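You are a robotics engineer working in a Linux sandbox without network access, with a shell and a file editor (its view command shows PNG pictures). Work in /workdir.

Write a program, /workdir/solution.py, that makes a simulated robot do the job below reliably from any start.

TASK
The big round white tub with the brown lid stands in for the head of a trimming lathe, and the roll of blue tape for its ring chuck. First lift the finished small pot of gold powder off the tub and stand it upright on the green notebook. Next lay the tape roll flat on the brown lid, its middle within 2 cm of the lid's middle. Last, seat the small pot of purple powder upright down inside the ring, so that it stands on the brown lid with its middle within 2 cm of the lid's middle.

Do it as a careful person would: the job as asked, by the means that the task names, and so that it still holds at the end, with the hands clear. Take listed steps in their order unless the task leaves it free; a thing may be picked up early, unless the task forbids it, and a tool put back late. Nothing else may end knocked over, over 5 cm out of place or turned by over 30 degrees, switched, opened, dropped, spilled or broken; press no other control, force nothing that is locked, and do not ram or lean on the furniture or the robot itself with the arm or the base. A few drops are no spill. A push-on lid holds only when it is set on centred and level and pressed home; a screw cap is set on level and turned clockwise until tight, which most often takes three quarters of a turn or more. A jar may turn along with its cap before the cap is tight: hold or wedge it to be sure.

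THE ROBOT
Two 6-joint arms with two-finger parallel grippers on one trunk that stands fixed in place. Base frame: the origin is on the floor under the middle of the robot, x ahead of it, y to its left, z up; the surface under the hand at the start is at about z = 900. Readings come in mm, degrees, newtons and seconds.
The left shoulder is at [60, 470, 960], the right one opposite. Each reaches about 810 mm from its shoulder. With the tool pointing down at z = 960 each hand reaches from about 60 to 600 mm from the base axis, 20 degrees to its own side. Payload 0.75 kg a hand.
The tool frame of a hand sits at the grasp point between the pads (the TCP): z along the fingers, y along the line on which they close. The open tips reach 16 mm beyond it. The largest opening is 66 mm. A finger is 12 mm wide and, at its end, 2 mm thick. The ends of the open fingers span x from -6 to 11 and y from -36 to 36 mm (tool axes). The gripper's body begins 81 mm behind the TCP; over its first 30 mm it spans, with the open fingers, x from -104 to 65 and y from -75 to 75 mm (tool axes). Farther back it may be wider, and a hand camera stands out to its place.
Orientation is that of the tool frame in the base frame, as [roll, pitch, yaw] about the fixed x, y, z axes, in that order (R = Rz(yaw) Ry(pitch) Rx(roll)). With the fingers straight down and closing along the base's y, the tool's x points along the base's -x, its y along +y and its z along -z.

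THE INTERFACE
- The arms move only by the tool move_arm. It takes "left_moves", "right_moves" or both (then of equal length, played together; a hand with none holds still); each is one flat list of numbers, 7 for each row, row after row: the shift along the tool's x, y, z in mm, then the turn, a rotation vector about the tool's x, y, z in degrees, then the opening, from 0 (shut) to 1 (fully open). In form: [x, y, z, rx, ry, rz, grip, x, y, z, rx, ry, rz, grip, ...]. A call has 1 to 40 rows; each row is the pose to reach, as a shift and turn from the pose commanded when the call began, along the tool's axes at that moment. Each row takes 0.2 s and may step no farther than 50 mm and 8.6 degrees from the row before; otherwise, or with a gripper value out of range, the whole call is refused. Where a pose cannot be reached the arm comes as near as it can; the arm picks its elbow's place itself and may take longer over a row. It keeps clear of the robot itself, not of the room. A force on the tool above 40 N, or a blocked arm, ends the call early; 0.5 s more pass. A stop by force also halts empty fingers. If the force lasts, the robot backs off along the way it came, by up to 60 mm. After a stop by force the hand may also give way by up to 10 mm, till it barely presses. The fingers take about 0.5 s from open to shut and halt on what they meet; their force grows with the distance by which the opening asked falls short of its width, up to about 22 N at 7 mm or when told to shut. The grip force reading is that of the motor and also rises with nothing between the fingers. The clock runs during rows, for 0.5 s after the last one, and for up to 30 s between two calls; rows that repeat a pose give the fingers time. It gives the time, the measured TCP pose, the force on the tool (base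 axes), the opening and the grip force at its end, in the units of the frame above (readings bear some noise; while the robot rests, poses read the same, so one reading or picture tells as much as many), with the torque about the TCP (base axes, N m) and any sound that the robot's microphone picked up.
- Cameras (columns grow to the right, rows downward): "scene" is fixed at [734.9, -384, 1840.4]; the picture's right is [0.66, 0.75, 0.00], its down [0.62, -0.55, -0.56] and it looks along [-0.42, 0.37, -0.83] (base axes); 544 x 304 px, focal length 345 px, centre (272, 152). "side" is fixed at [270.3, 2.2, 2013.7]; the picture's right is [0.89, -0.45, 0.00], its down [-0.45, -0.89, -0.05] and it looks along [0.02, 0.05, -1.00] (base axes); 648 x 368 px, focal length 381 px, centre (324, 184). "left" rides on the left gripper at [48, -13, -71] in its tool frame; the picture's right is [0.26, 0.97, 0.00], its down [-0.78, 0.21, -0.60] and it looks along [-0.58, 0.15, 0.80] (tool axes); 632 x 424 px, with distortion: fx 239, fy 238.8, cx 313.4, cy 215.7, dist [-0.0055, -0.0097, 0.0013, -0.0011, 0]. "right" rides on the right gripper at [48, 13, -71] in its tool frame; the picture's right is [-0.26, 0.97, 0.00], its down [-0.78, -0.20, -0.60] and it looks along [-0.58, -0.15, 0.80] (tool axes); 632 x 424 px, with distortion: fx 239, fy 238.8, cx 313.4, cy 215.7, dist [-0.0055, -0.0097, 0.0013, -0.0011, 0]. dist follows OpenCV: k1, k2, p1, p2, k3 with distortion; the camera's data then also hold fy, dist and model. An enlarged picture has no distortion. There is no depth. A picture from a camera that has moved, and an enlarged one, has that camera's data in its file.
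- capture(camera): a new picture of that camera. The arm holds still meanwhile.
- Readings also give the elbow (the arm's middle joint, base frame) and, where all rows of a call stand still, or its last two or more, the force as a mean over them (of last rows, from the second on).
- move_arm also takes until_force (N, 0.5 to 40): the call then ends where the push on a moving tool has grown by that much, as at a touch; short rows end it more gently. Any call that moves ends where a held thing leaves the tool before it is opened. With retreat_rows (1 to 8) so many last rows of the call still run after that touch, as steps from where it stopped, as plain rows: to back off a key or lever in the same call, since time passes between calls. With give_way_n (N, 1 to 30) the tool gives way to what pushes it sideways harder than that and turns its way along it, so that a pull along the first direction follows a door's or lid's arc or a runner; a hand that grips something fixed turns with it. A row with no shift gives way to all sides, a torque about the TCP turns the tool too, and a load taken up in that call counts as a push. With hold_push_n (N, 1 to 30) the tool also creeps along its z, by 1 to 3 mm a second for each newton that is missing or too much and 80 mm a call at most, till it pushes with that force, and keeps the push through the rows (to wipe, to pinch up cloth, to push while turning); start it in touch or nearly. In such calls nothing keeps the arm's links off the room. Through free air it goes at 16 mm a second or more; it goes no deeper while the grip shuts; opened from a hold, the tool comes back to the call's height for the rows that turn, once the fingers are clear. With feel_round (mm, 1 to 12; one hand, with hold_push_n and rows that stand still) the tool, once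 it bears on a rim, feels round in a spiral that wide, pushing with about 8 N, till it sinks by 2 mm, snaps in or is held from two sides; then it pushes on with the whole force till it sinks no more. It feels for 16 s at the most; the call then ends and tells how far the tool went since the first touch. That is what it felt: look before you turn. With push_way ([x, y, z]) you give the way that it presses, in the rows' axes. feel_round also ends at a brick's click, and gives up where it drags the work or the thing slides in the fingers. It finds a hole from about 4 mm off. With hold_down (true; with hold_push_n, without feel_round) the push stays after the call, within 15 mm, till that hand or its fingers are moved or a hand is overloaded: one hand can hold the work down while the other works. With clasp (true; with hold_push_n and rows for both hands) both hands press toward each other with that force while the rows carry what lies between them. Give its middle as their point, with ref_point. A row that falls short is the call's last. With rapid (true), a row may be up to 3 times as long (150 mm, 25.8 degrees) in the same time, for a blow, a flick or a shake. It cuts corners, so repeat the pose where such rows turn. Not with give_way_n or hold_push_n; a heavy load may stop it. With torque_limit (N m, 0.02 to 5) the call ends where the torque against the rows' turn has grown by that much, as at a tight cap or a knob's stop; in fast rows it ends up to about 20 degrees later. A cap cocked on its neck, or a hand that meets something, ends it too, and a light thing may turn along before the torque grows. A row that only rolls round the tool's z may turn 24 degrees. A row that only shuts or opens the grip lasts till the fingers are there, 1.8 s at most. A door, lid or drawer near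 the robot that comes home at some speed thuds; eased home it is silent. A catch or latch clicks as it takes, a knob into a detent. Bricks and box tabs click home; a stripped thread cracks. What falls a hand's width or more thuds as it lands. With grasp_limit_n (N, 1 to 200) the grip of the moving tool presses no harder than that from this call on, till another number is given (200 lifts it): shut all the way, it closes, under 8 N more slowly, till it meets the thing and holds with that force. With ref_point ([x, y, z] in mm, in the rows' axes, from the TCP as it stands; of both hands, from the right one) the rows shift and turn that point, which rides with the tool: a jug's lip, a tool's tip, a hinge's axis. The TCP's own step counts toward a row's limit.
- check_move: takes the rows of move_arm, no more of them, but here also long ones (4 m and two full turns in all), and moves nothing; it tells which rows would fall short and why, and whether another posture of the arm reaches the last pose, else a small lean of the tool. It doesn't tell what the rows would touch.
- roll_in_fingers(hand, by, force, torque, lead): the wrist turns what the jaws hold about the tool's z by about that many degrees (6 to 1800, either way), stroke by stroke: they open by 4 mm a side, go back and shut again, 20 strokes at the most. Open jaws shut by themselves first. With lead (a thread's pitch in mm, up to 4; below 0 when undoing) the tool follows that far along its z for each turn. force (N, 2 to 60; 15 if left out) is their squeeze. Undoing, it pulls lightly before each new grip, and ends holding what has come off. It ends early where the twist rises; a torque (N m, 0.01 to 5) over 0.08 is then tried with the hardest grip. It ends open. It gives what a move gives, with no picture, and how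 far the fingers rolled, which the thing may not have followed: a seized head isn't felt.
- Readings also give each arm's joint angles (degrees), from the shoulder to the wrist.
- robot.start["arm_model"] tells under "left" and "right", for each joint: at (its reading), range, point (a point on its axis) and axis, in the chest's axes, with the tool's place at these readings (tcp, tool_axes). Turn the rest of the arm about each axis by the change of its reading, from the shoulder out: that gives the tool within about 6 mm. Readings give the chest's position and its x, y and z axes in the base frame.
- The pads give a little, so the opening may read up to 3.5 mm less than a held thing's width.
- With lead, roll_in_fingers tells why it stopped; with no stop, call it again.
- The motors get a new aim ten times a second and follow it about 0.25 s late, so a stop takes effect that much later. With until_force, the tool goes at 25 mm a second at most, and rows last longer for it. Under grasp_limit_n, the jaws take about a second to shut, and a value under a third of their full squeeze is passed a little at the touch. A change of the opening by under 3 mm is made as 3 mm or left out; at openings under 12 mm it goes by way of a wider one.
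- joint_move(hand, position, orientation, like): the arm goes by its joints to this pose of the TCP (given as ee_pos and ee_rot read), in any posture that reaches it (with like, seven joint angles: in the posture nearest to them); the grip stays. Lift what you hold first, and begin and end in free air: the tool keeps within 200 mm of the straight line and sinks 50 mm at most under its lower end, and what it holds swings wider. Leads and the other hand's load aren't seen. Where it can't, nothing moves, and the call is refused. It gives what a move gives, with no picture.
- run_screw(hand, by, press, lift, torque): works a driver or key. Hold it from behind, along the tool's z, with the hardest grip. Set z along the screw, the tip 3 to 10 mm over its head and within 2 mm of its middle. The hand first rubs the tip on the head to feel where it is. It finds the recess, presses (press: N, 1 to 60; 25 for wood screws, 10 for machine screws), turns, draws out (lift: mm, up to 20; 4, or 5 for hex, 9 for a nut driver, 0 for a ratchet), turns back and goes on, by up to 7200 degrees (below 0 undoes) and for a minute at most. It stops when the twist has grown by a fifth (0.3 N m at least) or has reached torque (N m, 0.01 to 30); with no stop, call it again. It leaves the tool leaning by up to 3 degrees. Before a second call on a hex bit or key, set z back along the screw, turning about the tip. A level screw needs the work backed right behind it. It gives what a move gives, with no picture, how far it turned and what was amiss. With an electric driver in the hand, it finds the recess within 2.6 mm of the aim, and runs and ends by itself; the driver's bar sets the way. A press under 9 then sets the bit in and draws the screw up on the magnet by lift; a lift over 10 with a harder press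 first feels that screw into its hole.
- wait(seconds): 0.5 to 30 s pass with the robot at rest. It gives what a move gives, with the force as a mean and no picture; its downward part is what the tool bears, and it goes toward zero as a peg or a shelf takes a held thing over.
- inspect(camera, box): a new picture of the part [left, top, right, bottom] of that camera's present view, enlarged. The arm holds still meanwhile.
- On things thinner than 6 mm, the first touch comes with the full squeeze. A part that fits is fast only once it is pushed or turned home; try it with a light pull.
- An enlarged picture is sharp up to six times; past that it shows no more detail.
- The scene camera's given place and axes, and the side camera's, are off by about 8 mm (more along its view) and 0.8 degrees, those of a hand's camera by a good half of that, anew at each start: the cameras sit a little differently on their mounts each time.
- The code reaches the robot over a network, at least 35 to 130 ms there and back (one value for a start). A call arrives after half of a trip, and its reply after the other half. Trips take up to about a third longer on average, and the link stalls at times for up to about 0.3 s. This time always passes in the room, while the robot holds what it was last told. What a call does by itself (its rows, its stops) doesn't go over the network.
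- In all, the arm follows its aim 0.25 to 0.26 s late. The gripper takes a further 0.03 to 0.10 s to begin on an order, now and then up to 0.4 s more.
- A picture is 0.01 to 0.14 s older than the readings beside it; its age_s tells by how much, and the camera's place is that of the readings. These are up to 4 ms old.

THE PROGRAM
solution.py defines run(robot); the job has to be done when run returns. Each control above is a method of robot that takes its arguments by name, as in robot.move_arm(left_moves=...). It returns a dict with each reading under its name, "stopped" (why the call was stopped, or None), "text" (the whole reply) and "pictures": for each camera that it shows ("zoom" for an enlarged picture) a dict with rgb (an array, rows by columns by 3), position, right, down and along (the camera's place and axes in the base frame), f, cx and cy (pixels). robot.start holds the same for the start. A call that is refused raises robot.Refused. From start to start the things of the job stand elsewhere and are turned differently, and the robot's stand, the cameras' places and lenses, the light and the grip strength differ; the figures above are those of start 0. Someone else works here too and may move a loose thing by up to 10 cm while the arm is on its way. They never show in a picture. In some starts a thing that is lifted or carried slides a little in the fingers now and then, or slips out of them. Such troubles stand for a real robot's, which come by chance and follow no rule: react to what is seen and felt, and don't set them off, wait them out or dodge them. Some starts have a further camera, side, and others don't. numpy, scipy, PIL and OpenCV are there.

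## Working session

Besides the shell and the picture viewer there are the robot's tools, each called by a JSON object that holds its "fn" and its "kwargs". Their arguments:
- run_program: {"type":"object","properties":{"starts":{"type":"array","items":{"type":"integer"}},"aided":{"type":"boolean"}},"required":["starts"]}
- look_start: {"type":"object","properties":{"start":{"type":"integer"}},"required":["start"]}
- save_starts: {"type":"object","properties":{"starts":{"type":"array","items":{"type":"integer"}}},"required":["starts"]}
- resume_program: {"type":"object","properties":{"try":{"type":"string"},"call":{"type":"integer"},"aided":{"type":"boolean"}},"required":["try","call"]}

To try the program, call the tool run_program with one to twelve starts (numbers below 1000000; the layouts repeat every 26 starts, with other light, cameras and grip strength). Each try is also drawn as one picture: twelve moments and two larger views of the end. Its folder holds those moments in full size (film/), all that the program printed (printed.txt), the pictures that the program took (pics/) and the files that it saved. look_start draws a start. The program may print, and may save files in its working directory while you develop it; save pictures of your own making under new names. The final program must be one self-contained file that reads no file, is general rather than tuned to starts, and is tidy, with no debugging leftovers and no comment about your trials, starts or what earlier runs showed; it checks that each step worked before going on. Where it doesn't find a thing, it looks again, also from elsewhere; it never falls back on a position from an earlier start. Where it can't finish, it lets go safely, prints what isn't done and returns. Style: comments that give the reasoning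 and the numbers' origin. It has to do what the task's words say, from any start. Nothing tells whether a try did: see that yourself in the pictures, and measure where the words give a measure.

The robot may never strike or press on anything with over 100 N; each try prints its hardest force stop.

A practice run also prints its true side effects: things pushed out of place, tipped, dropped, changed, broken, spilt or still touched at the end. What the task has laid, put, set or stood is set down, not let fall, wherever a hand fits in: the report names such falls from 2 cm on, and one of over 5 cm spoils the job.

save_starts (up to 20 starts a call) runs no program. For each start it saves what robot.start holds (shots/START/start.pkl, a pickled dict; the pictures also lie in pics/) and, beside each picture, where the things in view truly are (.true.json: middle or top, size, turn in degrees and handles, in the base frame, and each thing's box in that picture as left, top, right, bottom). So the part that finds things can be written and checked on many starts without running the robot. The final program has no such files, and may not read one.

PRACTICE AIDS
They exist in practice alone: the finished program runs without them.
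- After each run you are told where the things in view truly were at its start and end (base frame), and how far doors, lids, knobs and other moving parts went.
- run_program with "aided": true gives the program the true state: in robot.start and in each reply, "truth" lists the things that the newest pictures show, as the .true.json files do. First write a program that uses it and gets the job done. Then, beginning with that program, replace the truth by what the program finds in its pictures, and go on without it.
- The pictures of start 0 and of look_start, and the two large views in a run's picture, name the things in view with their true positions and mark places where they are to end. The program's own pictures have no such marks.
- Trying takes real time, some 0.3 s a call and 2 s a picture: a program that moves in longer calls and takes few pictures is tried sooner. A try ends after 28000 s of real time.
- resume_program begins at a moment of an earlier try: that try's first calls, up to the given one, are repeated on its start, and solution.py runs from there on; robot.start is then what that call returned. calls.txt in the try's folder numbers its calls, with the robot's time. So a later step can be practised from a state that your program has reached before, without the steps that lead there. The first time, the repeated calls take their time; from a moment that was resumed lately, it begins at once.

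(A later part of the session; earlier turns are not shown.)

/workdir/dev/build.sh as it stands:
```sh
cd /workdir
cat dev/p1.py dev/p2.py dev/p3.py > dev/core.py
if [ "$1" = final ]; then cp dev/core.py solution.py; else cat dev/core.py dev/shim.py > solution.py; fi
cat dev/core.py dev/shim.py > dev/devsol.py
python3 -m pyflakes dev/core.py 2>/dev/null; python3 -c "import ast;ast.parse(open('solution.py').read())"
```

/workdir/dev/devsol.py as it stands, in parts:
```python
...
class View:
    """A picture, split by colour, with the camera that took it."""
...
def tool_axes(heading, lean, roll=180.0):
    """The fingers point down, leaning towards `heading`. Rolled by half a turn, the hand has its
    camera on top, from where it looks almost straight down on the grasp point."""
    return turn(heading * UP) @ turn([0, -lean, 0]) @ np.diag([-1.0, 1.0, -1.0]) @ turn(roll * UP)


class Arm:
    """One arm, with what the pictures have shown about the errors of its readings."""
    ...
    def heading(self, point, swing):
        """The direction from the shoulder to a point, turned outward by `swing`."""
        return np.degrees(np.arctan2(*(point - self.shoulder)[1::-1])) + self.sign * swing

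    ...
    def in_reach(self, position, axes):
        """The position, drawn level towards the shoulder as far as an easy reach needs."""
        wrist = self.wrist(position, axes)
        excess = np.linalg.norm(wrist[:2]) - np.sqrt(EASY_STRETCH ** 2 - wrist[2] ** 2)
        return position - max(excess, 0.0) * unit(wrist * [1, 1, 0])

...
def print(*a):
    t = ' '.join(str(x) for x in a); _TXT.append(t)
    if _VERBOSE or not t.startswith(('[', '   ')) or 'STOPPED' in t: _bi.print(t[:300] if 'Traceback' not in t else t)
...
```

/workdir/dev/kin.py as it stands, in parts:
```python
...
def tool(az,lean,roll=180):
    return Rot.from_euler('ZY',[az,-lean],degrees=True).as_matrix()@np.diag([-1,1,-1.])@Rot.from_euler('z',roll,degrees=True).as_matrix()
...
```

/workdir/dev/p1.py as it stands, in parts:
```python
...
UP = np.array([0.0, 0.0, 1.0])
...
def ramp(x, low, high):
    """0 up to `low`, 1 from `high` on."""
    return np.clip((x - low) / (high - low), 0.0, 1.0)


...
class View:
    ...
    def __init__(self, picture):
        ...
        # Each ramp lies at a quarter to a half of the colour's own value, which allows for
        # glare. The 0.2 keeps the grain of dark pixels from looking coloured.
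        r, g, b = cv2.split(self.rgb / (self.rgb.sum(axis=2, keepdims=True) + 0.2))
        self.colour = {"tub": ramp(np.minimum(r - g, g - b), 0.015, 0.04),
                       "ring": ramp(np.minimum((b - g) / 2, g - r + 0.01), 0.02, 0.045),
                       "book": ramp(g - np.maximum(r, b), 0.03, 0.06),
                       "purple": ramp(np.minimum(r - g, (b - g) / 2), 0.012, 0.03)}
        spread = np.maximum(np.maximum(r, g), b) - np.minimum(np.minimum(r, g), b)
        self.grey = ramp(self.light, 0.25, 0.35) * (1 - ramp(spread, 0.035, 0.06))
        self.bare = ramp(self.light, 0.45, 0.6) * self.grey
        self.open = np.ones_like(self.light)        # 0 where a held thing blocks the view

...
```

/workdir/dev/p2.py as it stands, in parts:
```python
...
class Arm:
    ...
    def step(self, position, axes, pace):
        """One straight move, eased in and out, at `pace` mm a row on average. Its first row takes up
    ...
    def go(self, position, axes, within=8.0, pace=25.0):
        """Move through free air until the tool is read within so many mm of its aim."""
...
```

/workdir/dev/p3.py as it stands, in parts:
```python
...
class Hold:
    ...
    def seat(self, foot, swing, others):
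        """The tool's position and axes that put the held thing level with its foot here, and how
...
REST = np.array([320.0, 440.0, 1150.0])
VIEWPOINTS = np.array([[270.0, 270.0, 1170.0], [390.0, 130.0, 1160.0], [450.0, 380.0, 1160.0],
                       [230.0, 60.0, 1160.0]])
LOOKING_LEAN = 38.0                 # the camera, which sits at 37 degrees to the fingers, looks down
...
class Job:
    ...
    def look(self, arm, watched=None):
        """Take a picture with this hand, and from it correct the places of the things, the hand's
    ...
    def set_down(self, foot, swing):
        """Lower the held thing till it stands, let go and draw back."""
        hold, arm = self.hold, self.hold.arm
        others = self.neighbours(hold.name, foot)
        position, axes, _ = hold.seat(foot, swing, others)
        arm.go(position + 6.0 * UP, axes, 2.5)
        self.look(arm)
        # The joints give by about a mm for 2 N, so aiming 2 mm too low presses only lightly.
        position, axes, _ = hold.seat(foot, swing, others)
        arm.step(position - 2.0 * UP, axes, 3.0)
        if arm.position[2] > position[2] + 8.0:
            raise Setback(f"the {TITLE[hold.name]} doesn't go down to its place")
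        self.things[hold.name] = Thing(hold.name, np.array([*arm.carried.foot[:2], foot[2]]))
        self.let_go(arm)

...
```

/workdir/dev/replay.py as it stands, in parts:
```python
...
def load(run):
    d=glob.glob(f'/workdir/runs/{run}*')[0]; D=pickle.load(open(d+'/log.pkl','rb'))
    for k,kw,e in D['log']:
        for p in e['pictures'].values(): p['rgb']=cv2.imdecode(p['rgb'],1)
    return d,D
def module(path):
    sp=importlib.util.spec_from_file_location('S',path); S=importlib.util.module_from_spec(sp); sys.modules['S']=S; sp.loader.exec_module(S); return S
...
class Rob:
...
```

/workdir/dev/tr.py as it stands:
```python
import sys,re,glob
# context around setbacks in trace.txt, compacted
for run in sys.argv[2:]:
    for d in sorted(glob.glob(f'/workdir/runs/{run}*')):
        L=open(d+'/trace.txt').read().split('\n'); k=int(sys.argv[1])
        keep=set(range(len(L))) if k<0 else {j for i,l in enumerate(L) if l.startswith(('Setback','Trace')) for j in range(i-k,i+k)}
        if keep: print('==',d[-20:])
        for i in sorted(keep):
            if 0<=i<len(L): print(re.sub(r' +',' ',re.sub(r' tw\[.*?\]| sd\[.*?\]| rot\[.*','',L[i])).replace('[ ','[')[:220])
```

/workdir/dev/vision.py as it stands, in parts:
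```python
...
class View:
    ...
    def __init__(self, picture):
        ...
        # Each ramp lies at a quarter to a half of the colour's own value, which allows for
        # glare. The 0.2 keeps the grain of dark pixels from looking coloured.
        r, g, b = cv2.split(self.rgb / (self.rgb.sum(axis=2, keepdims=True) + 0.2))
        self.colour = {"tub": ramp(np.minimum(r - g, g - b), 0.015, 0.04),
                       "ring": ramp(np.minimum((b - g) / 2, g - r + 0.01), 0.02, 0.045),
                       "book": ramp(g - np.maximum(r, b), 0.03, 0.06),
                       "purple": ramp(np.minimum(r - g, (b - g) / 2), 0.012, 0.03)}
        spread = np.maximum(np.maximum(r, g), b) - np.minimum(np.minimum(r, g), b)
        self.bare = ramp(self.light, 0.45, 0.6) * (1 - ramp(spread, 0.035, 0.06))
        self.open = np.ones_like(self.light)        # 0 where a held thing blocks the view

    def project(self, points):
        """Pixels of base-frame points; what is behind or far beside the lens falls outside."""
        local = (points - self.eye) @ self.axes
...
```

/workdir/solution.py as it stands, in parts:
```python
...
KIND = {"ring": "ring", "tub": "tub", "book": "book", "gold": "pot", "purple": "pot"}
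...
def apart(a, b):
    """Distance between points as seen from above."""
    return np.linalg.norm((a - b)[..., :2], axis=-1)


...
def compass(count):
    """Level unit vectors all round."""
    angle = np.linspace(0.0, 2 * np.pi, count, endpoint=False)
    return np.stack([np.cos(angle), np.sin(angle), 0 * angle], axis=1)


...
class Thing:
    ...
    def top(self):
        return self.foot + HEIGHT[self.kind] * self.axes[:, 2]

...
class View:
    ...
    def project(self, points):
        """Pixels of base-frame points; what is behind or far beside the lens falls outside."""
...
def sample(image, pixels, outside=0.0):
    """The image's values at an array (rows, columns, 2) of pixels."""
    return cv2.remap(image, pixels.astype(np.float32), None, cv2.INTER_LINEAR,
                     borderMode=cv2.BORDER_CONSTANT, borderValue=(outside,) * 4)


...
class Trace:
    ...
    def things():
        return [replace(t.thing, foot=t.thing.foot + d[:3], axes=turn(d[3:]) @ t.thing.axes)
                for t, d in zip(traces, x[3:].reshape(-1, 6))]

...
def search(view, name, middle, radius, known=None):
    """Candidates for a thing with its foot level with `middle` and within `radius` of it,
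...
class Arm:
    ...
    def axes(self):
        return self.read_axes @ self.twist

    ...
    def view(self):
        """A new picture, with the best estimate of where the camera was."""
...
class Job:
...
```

```bash
cd /workdir && python3 - <<'EOF'
import pickle, numpy as np
from scipy.spatial.transform import Rotation as R
np.set_printoptions(precision=1,suppress=True,linewidth=200)
L=pickle.load(open('runs/010_start102/log.pkl','rb'))['log']
prev=None
for i,(k,kw,e) in enumerate(L,1):
    if k=='move_arm':
        if (58<=i<=72 or 86<=i<=97 or 124<=i<=131) and 'left_moves' in kw:
            rows=np.array(kw['left_moves']).reshape(-1,7)
            A=R.from_euler('xyz',prev['left_ee_rot'],degrees=True).as_matrix()
            print(i,'cmd',A@rows[-1,:3],'n',len(rows),'pos',np.array(e['left_ee_pos']),'F',e['left_wrist_force'],'T',e['left_torque'],'w',e['left_opening'],e['left_grip_force'],'q',np.array(e['left_joint angles'])[[0,1,3,4,5,6]])
        prev=e
    if k=='capture' and (60<=i<=68 or 124<=i<=128):
        for t in e.get('truth') or []:
            if t['name']=='masking tape': print('    ',i,{a:t[a] for a in t if a in('centre','foot_top_z','tilt')})
EOF
```

```text
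58 cmd [91.8 77.  -6.3] n 7 pos [ 426.    -7.9 1049. ] F [15.1, -25.7, 5.1] T [0.37, 0.13, 0.14] w 17.7 33.2 q [  57.3   33.4   48.4  -15.3   71.7 -148.8]
59 cmd [ 0.6 -1.9 11.4] n 3 pos [ 428.7   -8.1 1058.2] F [12.1, -18.0, 2.8] T [0.35, 0.27, 0.08] w 17.7 33.4 q [  57.3   33.2   47.3  -15.9   71.8 -148.6]
     60 {'centre': [414.0, -53.0, 1047.0], 'tilt': 8, 'foot_top_z': [1025.0, 1070.0]}
61 cmd [-3.8  4.1 -5.2] n 3 pos [ 426.1   -4.9 1054.7] F [16.0, -27.0, 7.4] T [0.46, 0.11, 0.1] w 17.7 33.5 q [  57.3   32.3   49.3  -15.8   71.3 -148.4]
     62 {'centre': [411.0, -50.0, 1044.0], 'tilt': 7, 'foot_top_z': [1022.0, 1065.0]}
63 cmd [  1.9   1.2 -16.3] n 3 pos [ 425.6   -4.6 1039.9] F [15.8, -25.4, 6.8] T [0.31, 0.33, 0.09] w 17.7 32.6 q [  57.2   31.5   53.6  -15.7   67.7 -147.6]
64 cmd [  1.   -5.9 -16. ] n 3 pos [ 426.1   -6.  1045. ] F [-13.2, 20.7, -9.8] T [-0.21, -0.2, -0.02] w 17.7 33.1 q [  57.2   31.5   52.8  -15.7   67.9 -147.7]
65 cmd [ 0.  -0.5 -7.2] n 3 pos [ 427.1   -5.7 1041.3] F [-12.8, 20.4, -7.3] T [-0.29, -0.14, -0.15] w 17.7 33.1 q [  57.2   32.3   51.8  -15.8   68.9 -147.4]
66 cmd [-2.9  2.1 10.7] n 3 pos [ 427.3   -6.1 1040. ] F [14.9, -19.5, 9.4] T [0.25, 0.52, 0.07] w 17.7 33.2 q [  57.3   32.3   52.1  -16.1   68.6 -147.3]
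     67 {'centre': [413.0, -51.0, 1030.0], 'tilt': 7, 'foot_top_z': [1008.0, 1052.0]}
68 cmd [ -1.4   1.  -10.1] n 6 pos [ 426.9   -5.7 1039.8] F [13.0, -17.8, 13.1] T [0.29, 0.6, 0.17] w 17.7 32.9 q [  57.2   31.1   54.5  -16.1   66.3 -146.6]
69 cmd [ 1.7 -3.1 19.2] n 4 pos [ 424.7   -5.5 1057.4] F [-13.0, 22.7, -11.3] T [-0.22, -0.31, -0.04] w 17.7 33.0 q [  57.3   33.3   46.7  -15.    73.7 -149.6]
70 cmd [ 2.7  3.4 33.8] n 3 pos [ 427.8   -7.9 1071.5] F [-2.1, 4.7, -9.2] T [-0.29, -0.15, -0.15] w 17.7 32.7 q [  57.3   33.3   44.7  -15.5   73.8 -148.8]
71 cmd [-98.8 -68.4  -2.1] n 7 pos [ 329.6  -71.8 1088.8] F [-6.8, 24.2, -10.4] T [0.01, 0.12, -0.08] w 17.7 33.3 q [  71.8   33.8   43.1  -27.    74.7 -135. ]
72 cmd [  3.3  -3.6 -15.6] n 3 pos [ 331.3  -76.7 1073.2] F [-7.2, 26.3, -9.8] T [0.01, -0.15, -0.06] w 17.7 33.3 q [  71.9   35.7   42.4  -27.1   74.7 -134.5]
87 cmd [ -1.5   2.5 -23. ] n 3 pos [ 426.6   -6.1 1044.5] F [15.6, -22.8, 7.8] T [0.24, 0.42, 0.13] w 17.0 32.5 q [  57.8   29.9   56.5  -18.3   64.1 -145.4]
88 cmd [  1.2  -2.6 -23.9] n 3 pos [ 426.3   -6.1 1044.3] F [3.9, -4.7, 9.6] T [0.22, 0.52, 0.15] w 17.0 32.7 q [  57.9   29.9   56.7  -18.7   64.  -145.2]
89 cmd [ 2.5 -0.8 -2. ] n 3 pos [ 426.8   -7.3 1043.8] F [-11.5, 18.9, -2.5] T [-0.27, 0.09, -0.18] w 17.0 33.1 q [  57.8   30.2   56.1  -18.2   64.2 -146.2]
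90 cmd [-1.   1.7 -9.1] n 3 pos [ 426.9   -7.1 1043.3] F [-5.9, 7.8, 4.8] T [-0.35, 0.16, -0.11] w 17.0 33.0 q [  57.8   30.2   56.1  -18.3   64.2 -145.8]
91 cmd [-0.3  0.3 -4.8] n 3 pos [ 427.5   -6.6 1041.4] F [-1.6, 5.0, 7.7] T [-0.49, 0.4, -0.11] w 17.0 32.9 q [  57.8   30.3   56.4  -18.4   64.  -145. ]
92 cmd [-1.  0. -3.] n 3 pos [ 427.5   -6.6 1041.2] F [1.4, -1.1, 11.9] T [-0.32, 0.6, 0.18] w 17.0 32.2 q [  57.8   30.3   56.4  -18.4   64.1 -145. ]
93 cmd [-0.9 -0.2 -2.7] n 3 pos [ 427.4   -6.5 1040.7] F [4.8, -4.4, 15.5] T [-0.35, 0.71, 0.21] w 17.3 32.7 q [  57.8   30.3   56.5  -18.4   64.1 -145.5]
95 cmd [-3.8  1.3  7.6] n 6 pos [ 425.3   -5.  1041.2] F [13.9, -18.1, 20.8] T [0.0, 1.02, 0.29] w 17.3 33.2 q [  58.1   29.    58.9  -19.5   62.1 -145. ]
96 cmd [ 1.7 -3.2 17.9] n 4 pos [ 422.4   -6.5 1040.9] F [-11.6, 21.6, -9.4] T [-0.24, -0.29, -0.11] w 17.3 33.2 q [  58.5   31.8   53.2  -18.7   68.5 -148.7]
97 cmd [ 3.4  4.5 50.1] n 4 pos [ 426.5   -8.9 1065.6] F [0.9, -1.6, -9.6] T [-0.23, -0.27, -0.12] w 17.3 33.0 q [  58.1   31.    50.6  -18.3   68.6 -147.8]
124 cmd [-0.3 -1.7 -4.5] n 3 pos [ 425.6   -6.6 1059.2] F [-15.1, 21.8, -10.4] T [-0.18, -0.35, -0.15] w 17.0 33.1 q [  57.6   32.1   49.1  -16.4   71.  -148.2]
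     125 {'centre': [411.0, -52.0, 1047.0], 'tilt': 7, 'foot_top_z': [1026.0, 1069.0]}
126 cmd [-1.2  4.5 -5.3] n 3 pos [ 426.4   -5.2 1040.1] F [14.4, -22.9, 7.5] T [0.25, 0.46, 0.14] w 17.0 33.2 q [  57.6   31.    54.8  -17.4   66.3 -146.5]
     127 {'centre': [412.0, -50.0, 1029.0], 'tilt': 7, 'foot_top_z': [1008.0, 1050.0]}
128 cmd [-2.2 -2.1 -9.1] n 6 pos [ 426.2   -5.  1040.4] F [10.8, -15.0, 10.4] T [0.31, 0.61, 0.09] w 17.0 33.2 q [  57.7   30.5   55.9  -17.8   65.2 -146. ]
129 cmd [0. 0. 0.] n 2 pos [ 426.2   -5.2 1040.4] F [4.6, -5.9, 3.9] T [0.3, 0.28, 0.09] w 41.1 0.0 q [  57.7   30.5   55.9  -17.8   65.2 -146.1]
130 cmd [ 1.7 -3.1 25.9] n 6 pos [ 426.    -5.6 1072.6] F [-12.9, 22.6, -10.3] T [-0.26, -0.3, -0.05] w 41.1 0.2 q [  57.8   32.3   46.5  -17.2   73.  -148.8]
131 cmd [-50.7  29.7  81.8] n 6 pos [ 378.9   17.  1132.7] F [1.3, -0.5, -7.5] T [-0.36, -0.06, -0.18] w 66.0 0.0 q [  61.2   24.4   47.5  -18.    81.2 -147.8]
```

```bash
cd /workdir && cat dev/replay.py; ls runs/010_start102/pics | head -50; python3 dev/tr.py 6 010_start109
```

```text
"""replay.py RUN [pics...]: feed a run's recorded replies to the current code (call kinds must match); overlays to /tmp/m.png"""
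import sys,pickle,glob,cv2,numpy as np,importlib.util
def load(run):
    d=glob.glob(f'/workdir/runs/{run}*')[0]; D=pickle.load(open(d+'/log.pkl','rb'))
    for k,kw,e in D['log']:
        for p in e['pictures'].values(): p['rgb']=cv2.imdecode(p['rgb'],1)
    return d,D
def module(path):
    sp=importlib.util.spec_from_file_location('S',path); S=importlib.util.module_from_spec(sp); sys.modules['S']=S; sp.loader.exec_module(S); return S
class End(BaseException): pass
class Rob:
    _replay=True
    class Refused(Exception): pass
    def __init__(s,D): s.start=D['start']; s.L=D['log']; s.i=0
    def __getattr__(s,k):
        def f(**kw):
            if s.i>=len(s.L) or s.L[s.i][0]!=k: raise End()
            s.i+=1; return s.L[s.i-1][2]
        return f
def overlay(S,job,arm,seen,rgb):
    im=rgb[:,:,::-1].copy(); v=S.View({**job.robot.start['pictures'][arm.side]}); v.eye=arm.position+arm.axes@arm.lens; v.axes=arm.axes@arm.mount_axes
    for t in list(job.things.values())+([arm.carried] if arm.load else []):
        for u in v.project(t.place(t.outline(v.eye)[0]))[::2]:
            if abs(u).max()<2000: cv2.circle(im,(int(u[0]*16),int(u[1]*16)),12,(0,255,255) if t.name in seen else (0,0,255),-1,cv2.LINE_AA,4)
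    return im
def montage(ims,n=3,sc=1.0,out='/tmp/m.png'):
    ims=[cv2.resize(i,None,fx=sc,fy=sc,interpolation=cv2.INTER_AREA) for i in ims]
    h=max(i.shape[0] for i in ims);w=max(i.shape[1] for i in ims)
    M=np.zeros((h*((len(ims)+n-1)//n),w*n,3),np.uint8)
    for k,im in enumerate(ims): M[k//n*h:k//n*h+im.shape[0],k%n*w:k%n*w+im.shape[1]]=im
    cv2.imwrite(out,M)
if __name__=='__main__':
    ims=[]
    for arg in sys.argv[1:]:
        run,ps=arg.split(':'); ps=eval('['+ps+']'); d,D=load(run); S=module(d+'/solution.py'); r=Rob(D); S.print=lambda *a:None
        def hook(job,arm,seen):
            if job.robot.npic in ps:
                im=overlay(S,job,arm,seen,r.L[r.i-1][2]['pictures'][arm.side]['rgb']); cv2.putText(im,f'{run} p{job.robot.npic}',(3,16),0,0.6,(0,0,255),2); ims.append(im)
            if job.robot.npic>=max(ps): raise End()
        S._HOOK=hook
        try: S.run(r)
        except End: pass
    montage(ims,3 if len(ims)<=9 else 4,1.0 if len(ims)<=9 else 0.75)
000_left.json
000_left.png
000_right.json
000_right.png
000_scene.json
000_scene.png
000_side.json
000_side.png
005_left.json
005_left.png
011_right.json
011_right.png
013_left.json
013_left.png
018_right.json
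018_right.png
023_right.json
023_right.png
027_right.json
027_right.png
036_right.json
036_right.png
040_right.json
040_right.png
044_right.json
044_right.png
051_right.json
051_right.png
057_left.json
057_left.png
060_left.json
060_left.png
065_left.json
065_left.png
072_left.json
072_left.png
075_left.json
075_left.png
077_left.json
077_left.png
083_left.json
083_left.png
090_left.json
090_left.png
094_left.json
094_left.png
096_left.json
096_left.png
102_left.json
102_left.png
== ir/runs/010_start109
[42|p10] 74s look r [379.6 -272.3 955.2] rise 6.4 book(-4,-4) gold*(-2,-6,0;t0) load[-21.2 0.4 30.3] tilt 0.3 w47.9
 [44] grip 66 -> 65.8 at [385.5 -273.2 947.9]
[47|p11] 81s look r [325.8 -282. 1046.1] rise 7.1 tub(-1,-5) book(-5,-3) gold(-3,-7)
 plan ring: left [-2. 47. 20.] lean 32.0 swing 25.0
[52|p12] 89s look l [316.3 341.9 1017.9] rise 8.5 ring(-1,9)
[54|p13] 91s look l [371. 345.5 957.9] rise 6.8 ring(-1,1)
Setback: the tape roll isn't where it was.
 plan ring: left [-2. 47. 20.] lean 32.0 swing 25.0
[59|p14] 98s look l [249.4 368.2 1020. ] rise 9.2 ring(-4,6) purple(16,-21)
[61|p15] 100s look l [300.5 379.7 957.2] rise 6.9 ring(1,5)
[66|p16] 106s look l [302.8 377.5 918.3] rise 6.3 ring(1,7)
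 [68] grip 0 -> 18.4 at [305.6 382.3 922.4]
 [69] STOPPED stopped in row 8 (left hand): the held thing left the tool; the commanded pose is now the measured one
Setback: the tape roll has slipped out of the fingers.
 [70] grip 66 -> 65.5 at [307.2 381.5 1067.4]
[75|p17] 121s look l [269.9 268.6 1169. ] rise 8.1 ring(-6,8) tub(-1,-5) book(-5,-3) gold(-3,-7) purple(4,8)
 plan ring: left [-2. 47. 20.] lean 32.0 swing 25.0
[78|p18] 126s look l [249.7 411.5 1023.7] rise 10.7 ring(-4,7)
 [82] go l [306.4 426.8 960. ] n=4 err[0. 0.9 1.6]
 [106] grip 41 -> 40.8 at [431.1 46.9 1036.6]
[109|p25] 166s look l [380.9 67.1 1133.2] rise 3.8 ring(3,8) tub(3,7) book(-5,-3) gold(-3,-7)
 plan purple: left [-1.5 0. 39. ] lean 32.0 swing 25.0
[112|p26] 170s look l [254.2 155.6 1036.4] rise 2.9 book(-5,-3) purple(0,13)
[114|p27] 173s look l [299.6 133.5 980. ] rise 4.7 purple(2,10)
[119|p28] 179s look l [300.9 129.6 938.1] rise 4.7
Setback: the purple pot doesn't show where it was.
[124|p29] 187s look l [267.8 269.8 1168.1] rise 7.2 ring(3,8) tub(3,7) book(-5,-3) gold(-3,-7) purple(4,5)
 plan purple: right [-1.5 0. 39. ] lean 41.0 swing 25.0
[128|p30] 197s look r [259.7 85.6 1033.6] rise 7.9 tub(3,7) purple(1,-13)
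[131|p31] 201s look r [298.3 104.9 979.5] rise 11.3 purple(3,-6)
[135|p32] 206s look r [299.9 113.4 936.3] rise 8.8 purple(4,-8)
```

```bash
cd /workdir && python3 dev/replay.py 010_start100:3,5,9,11 010_start109:14,28 && echo ok
```

```text
ok
```

View /tmp/m.png

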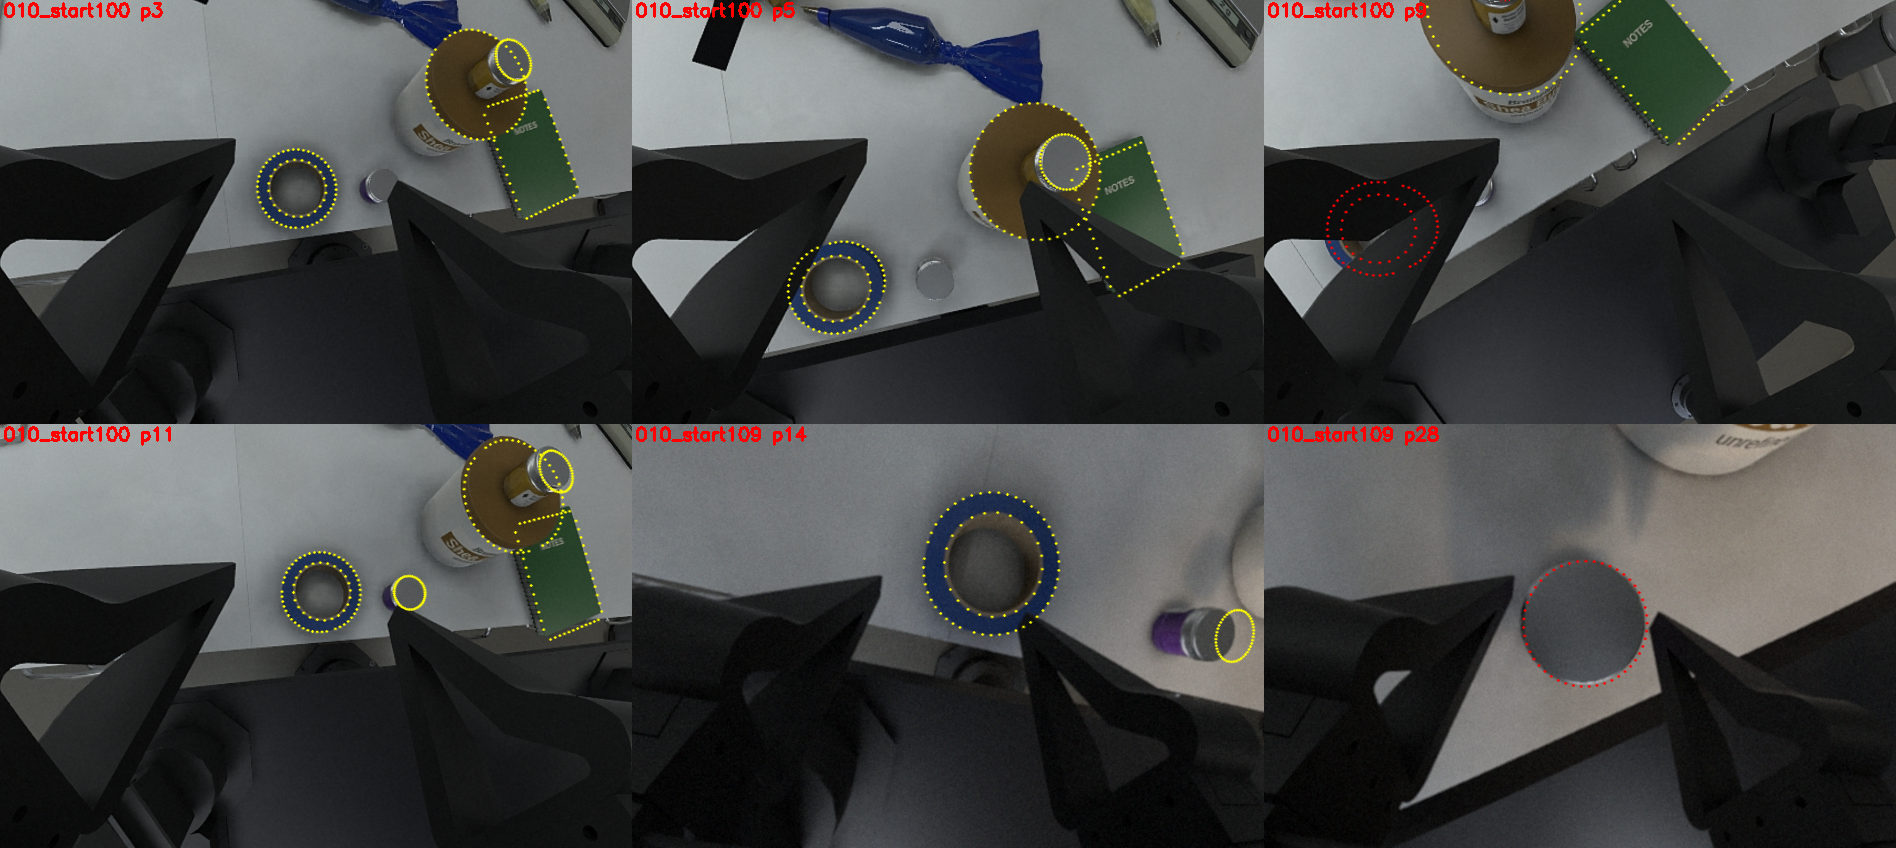

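```bash
cd /workdir && cat > dev/face.py <<'EOF'
"""face.py RUN...: for watched pots, print face light, roundness, edge share, belied"""
import sys,glob,numpy as np
sys.path.insert(0,'/workdir/dev')
from replay import *
from multiprocessing import Pool
def one(d):
    run=d.split('/')[-1]; _,D=load(run) if False else (None,None)
    import pickle,cv2
    D=pickle.load(open(d+'/log.pkl','rb'))
    for k,kw,e in D['log']:
        for p in e['pictures'].values(): p['rgb']=cv2.imdecode(p['rgb'],1)
    S=module(d+'/solution.py'); S.print=lambda *a:None; r=Rob(D); out=[]
    spot=S.Job.spot
    def sp(job,view,name,watched):
        res=spot(job,view,name,watched)
        if watched and S.KIND[name]=='pot' and name in job.things:
            k=job.things[name]; c=S.search(view,name,k.foot,S.MOVED,k)
            c=[(m,t) for m,t in c if S.apart(t.thing.foot,k.foot)<20]
            if c:
                m,t=c[0]; th=t.thing
                face=view.project(th.top+np.multiply.outer([7,13,19],S.compass(16))@th.axes.T)
                L=S.sample(view.light,face); g=S.sample(view.grey,face).mean()
                out.append((run,job.robot.npic,name,round(float(view.eye[2]-th.top[2])),round(float(m),2),round(float(t.share),2),round(float(g),2),round(float(L.min()),2),round(float(L.mean()),2),res is not None))
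            else: out.append((run,job.robot.npic,name,0,0,0,0,0,0,res is not None))
        return res
    S.Job.spot=sp
    try: S.run(r)
    except End: pass
    return out
if __name__=='__main__':
    ds=[d for a in sys.argv[1:] for d in sorted(glob.glob(f'/workdir/runs/{a}*'))]
    with Pool(4) as p: R=sum(p.map(one,ds),[])
    print(len(R))
    print('run pic name drop merit share grey Lmin Lmean ok')
    for x in sorted(R,key=lambda x:x[4])[:22]: print(*x)
    print('darkest')
    for x in sorted(R,key=lambda x:x[8])[:10]: print(*x)
EOF
nproc; time python3 dev/face.py 010_ 009_ 008_
```

```text
2
197
run pic name drop merit share grey Lmin Lmean ok
010_start108 5 gold 0 0 0 0 0 0 True
009_start27 5 gold 0 0 0 0 0 0 True
009_start28 20 purple 0 0 0 0 0 0 True
009_start35 4 gold 0 0 0 0 0 0 True
009_start35 20 purple 0 0 0 0 0 0 False
009_start35 22 purple 0 0 0 0 0 0 True
009_start30 5 gold 169 0.23 0.48 0.9 0.36 0.87 True
009_start30 21 purple 169 0.27 0.53 0.9 0.56 0.77 True
010_start109 28 purple 90 0.33 0.39 0.45 0.51 0.59 False
009_start27 36 purple 173 0.41 0.8 1.0 0.71 0.78 True
009_start26 21 purple 181 0.45 0.95 1.0 0.63 0.68 True
009_start37 20 purple 184 0.45 0.89 1.0 0.66 0.72 True
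010_start104 20 purple 170 0.46 0.86 1.0 0.68 0.75 True
010_start100 27 purple 179 0.51 0.91 1.0 0.67 0.74 True
010_start109 30 purple 174 0.52 0.65 1.0 0.67 0.74 True
009_start37 22 purple 80 0.52 0.79 1.0 0.46 0.62 True
010_start101 21 purple 178 0.53 0.86 1.0 0.76 0.83 True
010_start105 19 purple 182 0.54 0.81 1.0 0.7 0.8 True
010_start109 11 gold 174 0.54 0.61 0.72 0.75 0.81 True
009_start28 21 purple 114 0.55 0.9 1.0 0.57 0.7 True
010_start106 21 purple 87 0.56 0.72 1.0 0.58 0.7 True
009_start26 23 purple 79 0.56 0.89 1.0 0.44 0.59 True
darkest
010_start108 5 gold 0 0 0 0 0 0 True
009_start27 5 gold 0 0 0 0 0 0 True
009_start28 20 purple 0 0 0 0 0 0 True
009_start35 4 gold 0 0 0 0 0 0 True
009_start35 20 purple 0 0 0 0 0 0 False
009_start35 22 purple 0 0 0 0 0 0 True
009_start26 22 purple 119 0.61 0.95 1.0 0.48 0.56 True
010_start103 6 gold 86 0.94 0.99 1.0 0.47 0.59 True
010_start109 28 purple 90 0.33 0.39 0.45 0.51 0.59 False
009_start26 23 purple 79 0.56 0.89 1.0 0.44 0.59 True
real	4m29.914s
user	8m35.716s
sys	0m9.739s
```

```bash
cd /workdir && cat > /tmp/sp.py <<'EOF'
import sys,glob,pickle,cv2,numpy as np
sys.path.insert(0,'/workdir/dev')
from replay import *
d,D=load('010_start109'); S=module('/workdir/dev/devsol.py')
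caps=[e for k,kw,e in D['log'] if k=='capture']
for n in (26,27,28,31,32,33):
    e=caps[n-1]; p=list(e['pictures'].values())[0]; v=S.View(p)
    sh=v.rgb/(v.rgb.sum(axis=2,keepdims=True)+0.2); sp=np.ptp(sh,axis=2)
    t=[t for t in e['truth'] if t['name']=='jar lid' and abs(t['centre'][0]-300)<20]
    for q in t:
        px=v.project(np.array(q['centre'])+[0,0,5])
        print(n,px.round(), 'spread',np.median(sp[int(px[1])-8:int(px[1])+8,int(px[0])-8:int(px[0])+8]).round(3), v.rgb[int(px[1]),int(px[0])].round(2))
e=caps[27]; p=list(e['pictures'].values())[0]; v=S.View(p)
sh=v.rgb/(v.rgb.sum(axis=2,keepdims=True)+0.2); sp=np.ptp(sh,axis=2)
print('p28 cap', np.median(sp[180:220,300:340]).round(3), np.median(v.rgb[180:220,300:340],axis=(0,1)).round(2))
e=caps[2]; p=list(e['pictures'].values())[0]; v=S.View(p)
sh=v.rgb/(v.rgb.sum(axis=2,keepdims=True)+0.2); sp=np.ptp(sh,axis=2)
for c,m in v.colour.items(): print(c,np.percentile(sp[m>0.9],[5,25,50,75]).round(3))
EOF
python3 /tmp/sp.py; ls dev
```

```text
26 [318. 118.] spread 0.015 [0.6 0.6 0.7]
27 [325. 192.] spread 0.032 [0.5 0.6 0.6]
28 [346. 206.] spread 0.048 [0.5 0.5 0.6]
31 [299. 195.] spread 0.015 [0.6 0.6 0.6]
32 [287. 199.] spread 0.025 [0.6 0.6 0.7]
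p28 cap 0.05 [0.5 0.6 0.6]
tub [0.1 0.2 0.2 0.2]
ring [0.2 0.3 0.3 0.4]
book [0.1 0.1 0.1 0.2]
purple [0.1 0.1 0.1 0.1]
build.sh
cand.py
capdata.py
capfeat.py
col.py
core.py
devsol.py
ed.py
face.py
fing.py
fing2.py
fing3.py
jl.py
jl2.py
kin.py
lag.py
lm.py
m.py
moves.py
p1.py
p2.py
p3.py
p3_old.py
plan.py
plot.py
replay.py
rim.py
settle.py
shape.py
shim.py
showc.py
stats.py
t_fixed.py
tilt.py
tr.py
truecam.py
vis0.py
vision.py
```

```bash
cd /workdir && cat > dev/cover.py <<'EOF'
import sys,glob,pickle,cv2,numpy as np
sys.path.insert(0,'/workdir/dev')
from replay import *
d,D=load('010_start100'); S=module('/workdir/dev/devsol.py')
class R: start=D['start']
arms=[S.Arm(R,'left'),S.Arm(R,'right')]
masks={}
for a in arms:
    L=[S.View(e['pictures'][a.side]).light for k,kw,e in D['log'] if k=='capture' and a.side in e['pictures']][:5]+[a.first_view.light]
    m=(np.max(L,axis=0)<0.3).astype(np.uint8); m[330:]=1
    masks[a.side]=cv2.dilate(m,np.ones((21,21),np.uint8)).astype(np.float32)
xs,ys=np.arange(280,601,20.),np.arange(-420,421,20.)
G=np.stack([*np.meshgrid(xs,ys[::-1],indexing='ij'),np.full((len(xs),len(ys)),900.)],-1)
def vis(a,place,tub=None):
    p=np.array(place,float)*[1,a.sign,1]; A=S.tool_axes(a.heading(p,25.),38.); p=a.in_reach(p,A)
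    v=a.first_view; v.eye=p+A@a.mount; v.axes=A@a.mount_axes
    ok=np.ones(G.shape[:2],bool)
    for h in (8,43):
        for c in S.compass(6):
            q=G+25*c+h*S.UP
            ok&=S.sample(masks[a.side],v.project(q),1.0)<0.5
            if tub is not None:
                for z in (960,1010):
                    if z>900+h:
                        t=(z-q[...,2:])/(v.eye[2]-q[...,2:]); ok&=S.apart(q+t*(v.eye-q),tub)>72
    r=S.apart(G,v.eye)/(v.eye[2]-940)
    return ok&(r>0.4)&(r<1.3)
def show(V,tub):
    C=sum(vis(a,p,tub).astype(int) for p in V for a in arms)
    for i in range(len(xs))[::-1]: print(int(xs[i]),''.join('#' if S.apart(G[i,j],tub)<95 else str(C[i,j]) if C[i,j] else '.' for j in range(len(ys))))
if __name__=='__main__':
    tub=np.array([410.,0,900]); show(S.VIEWPOINTS,tub)
    tubs=[np.array([x,y,900.]) for x in (410,460) for y in (-50,0,50)]
    cand=[np.array([x,y,1165.]) for x in range(190,471,40) for y in range(50,460,50)]
    T=np.array([[ (vis(arms[0],p,t).astype(int)+vis(arms[1],p,t)) for t in tubs] for p in cand])
    W=np.array([(S.apart(G,t)>100)*(0.15+(S.apart(G,t+[-110,120,0])<105)) for t in tubs])
    f=lambda C:(W*(1-0.3**C)).sum()/W.sum()
    print('present',f(np.array([sum(vis(a,p,t).astype(int) for p in S.VIEWPOINTS for a in arms) for t in tubs])))
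    sel=[]
    for k in range(4):
        sel.append(max(range(len(cand)),key=lambda i:f(T[sel+[i]].sum(0))))
    for it in range(3):
        for k in range(4): sel[k]=max(range(len(cand)),key=lambda i:f(T[sel[:k]+[i]+sel[k+1:]].sum(0)))
    print([cand[i] for i in sel],f(T[sel].sum(0))); show([cand[i] for i in sel],tub)
    print('single left view: nominal purple visible for tubs')
    for p in cand:
        n=[]
        for t in tubs:
            m=vis(arms[0],p,t); near=S.apart(G,t+[-110,120,0])<25; n.append(m[near].mean())
        if min(n)>0.6: print(p,np.round(n,1))
EOF
python3 dev/cover.py
```

```text
600 1222222221112232222222233333333222222222221
580 1222222111122222222222233333333322222222221
560 1112221111133222222222333333223321122222111
540 ..1111111132233211112221111233333111211111.
520 111111111133334332222.222233444443222222221
500 11111111123332222222###22222223443222222221
480 111111111233322221#######122223333111111111
460 11111111133322222#########22222333211111111
440 11111111222322222#########22222333211111111
420 1111..11232212222#########22222333311111111
400 .......1232212211#########22333333211111111
380 .......1113322221#########2332233111..11111
360 .......1122232222#########2222222211.......
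340 ......111222322211#######223222112111......
320 1.....11122222122223###43333221111111......
300 ......1112221112222312244222121111111......
280 ......11111111122333112433221111111111.....
present 0.7861468430168478
[array([ 350.,  150., 1165.]), array([ 190.,  350., 1165.]), array([ 350.,  200., 1165.]), array([ 190.,  400., 1165.])] 0.894652442135097
600 1222222222222222222222222221222221111111222
580 1222222222222333444444444443332222222222222
560 1222222222222333323444443234333222222222222
540 2222222222223332222234322222333222222222222
520 222222222222322222221.122222223322222222222
500 11112222222332222221###12222224433222222222
480 ..11..111123233222#######222233433333222222
460 ..111111112212222#########21221221122333221
440 22222222223322233#########23222332222222112
420 22222222223322223#########32222332222222222
400 22222222223322223#########32222332222222222
380 22222222223322222#########22222332222222222
360 22222222223332222#########22223333222222222
340 222222222233432222#######222234333222222222
320 11122222223344432222###22222224332222222222
300 ...1112221224444222222222222222332222111..1
280 .....111112233423232222232222222222211.....
single left view: nominal purple visible for tubs
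[ 190.  250. 1165.] [1.  1.  0.8 1.  1.  1. ]
[ 190.  300. 1165.] [1. 1. 1. 1. 1. 1.]
[ 190.  350. 1165.] [1. 1. 1. 1. 1. 1.]
[ 190.  400. 1165.] [1.  1.  0.7 1.  1.  1. ]
[ 230.  300. 1165.] [0.8 0.8 0.8 1.  1.  1. ]
```

```bash
cd /workdir && cat dev/kin.py | head -60; echo ------; cat dev/plan.py | head -50
```

```text
import pickle,numpy as np
from scipy.spatial.transform import Rotation as Rot
s=pickle.load(open('shots/0/start.pkl','rb'))
m=s['arm_model']['right']
P=np.array(m['point']); print('upper',np.linalg.norm(P[3]-P[1]),'fore',np.linalg.norm(P[5]-P[3]),'hand',np.linalg.norm(np.array(m['tcp'])-P[5]))
def fk(m,q):
    R=np.eye(3);t=np.zeros(3);pts=[]
    for at,p,a,qi in zip(m['at'],m['point'],m['axis'],q):
        a=np.array(a);p=np.array(p)
        pts.append(R@p+t)
        if not a.any(): continue
        r=Rot.from_rotvec(a/np.linalg.norm(a)*np.radians(qi-at)).as_matrix()
        t=R@(p-r@p)+t;R=R@r
    return R@np.array(m['tcp'])+t,R@np.array(m['tool_axes']).T,pts
for e in (2,10,20,30,40,90,140,170,178):
    q=list(m['at']);q[3]=e
    p,R,pts=fk(m,q);print(e,np.linalg.norm(pts[5]-pts[1]))
print(fk(m,[0,0,0,90,0,0,0]))
def tool(az,lean,roll=180):
    return Rot.from_euler('ZY',[az,-lean],degrees=True).as_matrix()@np.diag([-1,1,-1.])@Rot.from_euler('z',roll,degrees=True).as_matrix()
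from scipy.optimize import least_squares
def ik(m,p,R,q0):
    def f(q):
        a,B,_=fk(m,q); return np.r_[a-p,200*Rot.from_matrix(B@R.T).as_rotvec(),q[2]]
    return least_squares(f,q0).x
for h,sg in (('left',1),('right',-1)):
  m=s['arm_model'][h]
  p=np.array([320,sg*360,190.]); az=-sg*23+20*sg
  for ROLL in (1,-1):
    q=np.array(m['at'])
    for k in range(7): q=ik(m,p,tool(az,25+2.5*k,sg*ROLL*30*k),q)
    print(h,ROLL,np.round(q))
------
# offline check of the planner: how often is there a hold with room, when things are moved by up to 10 cm?
import sys,glob,pickle,numpy as np,json; sys.path.insert(0,'dev')
from replay import module
S=module('/workdir/dev/core.py'); np.set_printoptions(precision=0,suppress=True)
D=pickle.load(open('runs/007_start8/log.pkl','rb'))
class R: start=D['start']
job=S.Job(R); rng=np.random.default_rng(0)
lay=[]
for f in sorted(glob.glob('shots/*/')):
    try: T=json.load(open(glob.glob(f+'**/*scene*.true.json',recursive=True)[0]))
    except Exception as e: continue
    T=T if isinstance(T,list) else T['things']
    o={}
    for t in T:
        n={'notebook':'book','masking tape':'ring','shea butter tub':'tub'}.get(t['name'])
        if t['name']=='small mica jar': n='gold' if t['foot_top_z'][0]>1000 else 'purple'
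        if n: o[n]=S.Thing(n,np.array([*t['centre'][:2],t['foot_top_z'][0]],float),S.turn([0,0,t['yaw'] if n=='book' else 0]))
    if len(o)==5: lay.append(o)
print(len(lay),'layouts')
def free(th,n,gap):
    t=th[n]; pts=t.place(t.outline(t.foot+1000*S.UP)[0])
    return pts[:,0].min()>250 and all(o.margin(pts).max()<-gap for k,o in th.items() if k!=n and o.foot[2]<905)
def rooms(th):
    th={k:S.replace(t) for k,t in th.items()}; job.things=th; out=[]
    for n in S.STEPS:
        h,sw=job.choose_hold(n); f=th[n].foot; g=job.goal(n)
        out.append((n,h.arm.side[0],h.lean,sw,h.room(f,sw,job.neighbours(n,f)),h.best_swing(g,job.neighbours(n,g),h.peek)[0])); th[n]=S.Thing(n,g.copy())
    return out
if __name__=='__main__':
  for mv in (None,'ring','purple','book','tub'):
    res=[]
    for k in range(len(lay) if mv is None else 60):
        th={a:S.replace(b) for a,b in lay[k%len(lay)].items()}
        while mv:
            a=rng.uniform(0,6.28); d=rng.uniform(40,100)*np.array([np.cos(a),np.sin(a),0]); t2=dict(th); t2[mv]=S.replace(th[mv],foot=th[mv].foot+d)
            if mv=='tub': t2['gold']=S.replace(th['gold'],foot=th['gold'].foot+d)
            if free(t2,mv,10): th=t2; break
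        r=rooms(th); w=min(r,key=lambda e:min(e[4:])); res.append(min(w[4:]))
        if res[-1]<0: print('  ',mv,w[:4],np.array(w[4:]),{k:t.foot[:2] for k,t in th.items() if k in(mv,'tub',w[0])})
    print(mv,np.percentile(res,[0,5,25,50]))
```

```bash
cd /workdir && cat > /tmp/vp.py <<'EOF'
import sys,io,contextlib,numpy as np
sys.path.insert(0,'/workdir/dev')
with contextlib.redirect_stdout(io.StringIO()):
    import kin
from cover import *
m=kin.s['arm_model']['left']; print('range',m['range'])
a=arms[0]
q=np.array(m['at'])
for k in range(7): q=kin.ik(m,np.array([320,360,190.]),kin.tool(-3,25+2.2*k,30*k),q)
q0=q.copy(); print(q0.round())
for p in ([270,270,1170],[230,60,1160],[210,300,1165],[190,335,1165],[190,265,1165],[220,310,1165],[200,345,1165],[200,275,1165],[360,150,1160],[400,380,1160]):
    p=np.array(p,float); q=q0.copy()
    for t in np.linspace(0,1,6):
        pp=np.array([320,360,1150.])*(1-t)+t*p; q=kin.ik(m,pp-[0,0,960],S.tool_axes(a.heading(pp,25.),38.),q)
    print(p,q.round())
tubs=[np.array([x,y,900.]) for x in (410,460) for y in (-50,0,50)]
W=np.array([(S.apart(G,t)>100)*(0.15+(S.apart(G,t+[-110,120,0])<105)) for t in tubs])
f=lambda C:(W*(1-0.3**C)).sum()/W.sum()
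for V in ([[220,310,1165],[360,150,1160],[400,380,1160],[230,60,1160]],[[210,300,1165],[360,150,1160],[400,380,1160],[230,100,1160]],[[210,300,1165],[360,150,1160],[380,330,1160],[250,170,1160]],[[210,300,1165],[360,150,1160],[250,430,1160],[230,60,1160]],[[210,300,1165],[360,150,1160],[250,430,1160],[420,280,1160]]):
    print(V,f(np.array([sum(vis(a,p,t).astype(int) for p in V for a in arms) for t in tubs])).round(3))
EOF
python3 /tmp/vp.py
```

```text
range [[-175.0, 175.0], [-104.0, 70.0], [0.0, 0.0], [2.0, 178.0], [-175.0, 175.0], [-105.0, 126.0], [-175.0, 175.0]]
[  37.  -35.    0.  112.  -22.   71. -145.]
[ 270.  270. 1170.] [  60.  -31.    0.  106.  -25.   76. -139.]
[ 230.   60. 1160.] [  76.   -3.    0.   83.  -22.   69. -144.]
[ 210.  300. 1165.] [  73.  -42.    0.  113.  -28.   83. -134.]
[ 190.  335. 1165.] [  80.  -48.    0.  115.  -32.   91. -128.]
[ 190.  265. 1165.] [  79.  -39.   -0.  111.  -27.   81. -136.]
[ 220.  310. 1165.] [  69.  -42.   -0.  113.  -28.   83. -134.]
[ 200.  345. 1165.] [  76.  -48.   -0.  115.  -32.   91. -128.]
[ 200.  275. 1165.] [  76.  -40.   -0.  112.  -27.   81. -135.]
[ 360.  150. 1160.] [  56.   -4.   -0.   84.  -22.   69. -144.]
[ 400.  380. 1160.] [  27.  -20.   -0.  100.  -23.   70. -141.]
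[[220, 310, 1165], [360, 150, 1160], [400, 380, 1160], [230, 60, 1160]] 0.831
[[210, 300, 1165], [360, 150, 1160], [400, 380, 1160], [230, 100, 1160]] 0.836
[[210, 300, 1165], [360, 150, 1160], [380, 330, 1160], [250, 170, 1160]] 0.847
[[210, 300, 1165], [360, 150, 1160], [250, 430, 1160], [230, 60, 1160]] 0.859
[[210, 300, 1165], [360, 150, 1160], [250, 430, 1160], [420, 280, 1160]] 0.801
```

```bash
cd /workdir && cat > /tmp/e.py <<'EOF'
import sys; sys.path.insert(0,'/workdir/dev'); from ed import *
sub('p3.py','''VIEWPOINTS = np.array([[270.0, 270.0, 1170.0], [390.0, 130.0, 1160.0], [450.0, 380.0, 1160.0],
                       [230.0, 60.0, 1160.0]])''','''VIEWPOINTS = np.array([[270.0, 270.0, 1170.0], [200.0, 330.0, 1165.0], [390.0, 130.0, 1160.0],
                       [450.0, 380.0, 1160.0], [230.0, 60.0, 1160.0]])''')
sub('p1.py','''        self.grey = ramp(self.light, 0.25, 0.35) * (1 - ramp(spread, 0.035, 0.06))
        self.bare = ramp(self.light, 0.45, 0.6) * self.grey
''','''        self.bare = ramp(self.light, 0.45, 0.6) * (1 - ramp(spread, 0.035, 0.06))
        # A cap mirrors the room, so it may be darker and more tinted than the bare bench. The
        # shares of the coloured things spread by 0.1 or more.
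        self.grey = ramp(self.light, 0.25, 0.35) * (1 - ramp(spread, 0.06, 0.09))
''')
sub('p3.py','''        position, axes, _ = hold.seat(foot, swing, others)
        arm.go(position + 6.0 * UP, axes, 2.5)
        self.look(arm)
        # The joints give by about a mm for 2 N, so aiming 2 mm too low presses only lightly.
        position, axes, _ = hold.seat(foot, swing, others)
        arm.step(position - 2.0 * UP, axes, 3.0)
        if arm.position[2] > position[2] + 8.0:
''','''        position, axes, droop = hold.seat(foot, swing, others)
        arm.go(position + (6.0 + droop) * UP, axes, 2.5)
        self.look(arm)
        # The joints give by about a mm for 2 N, so aiming 2 mm too low presses only lightly.
        # A thing that is wedged askew between the pads stops on its low edge and settles when freed.
        position, axes, droop = hold.seat(foot, swing, others)
        arm.step(position - 2.0 * UP, axes, 3.0)
        if arm.position[2] > position[2] + droop + 8.0:
''')
EOF
python3 /tmp/e.py && sh dev/build.sh
```

```text
(no output)
```

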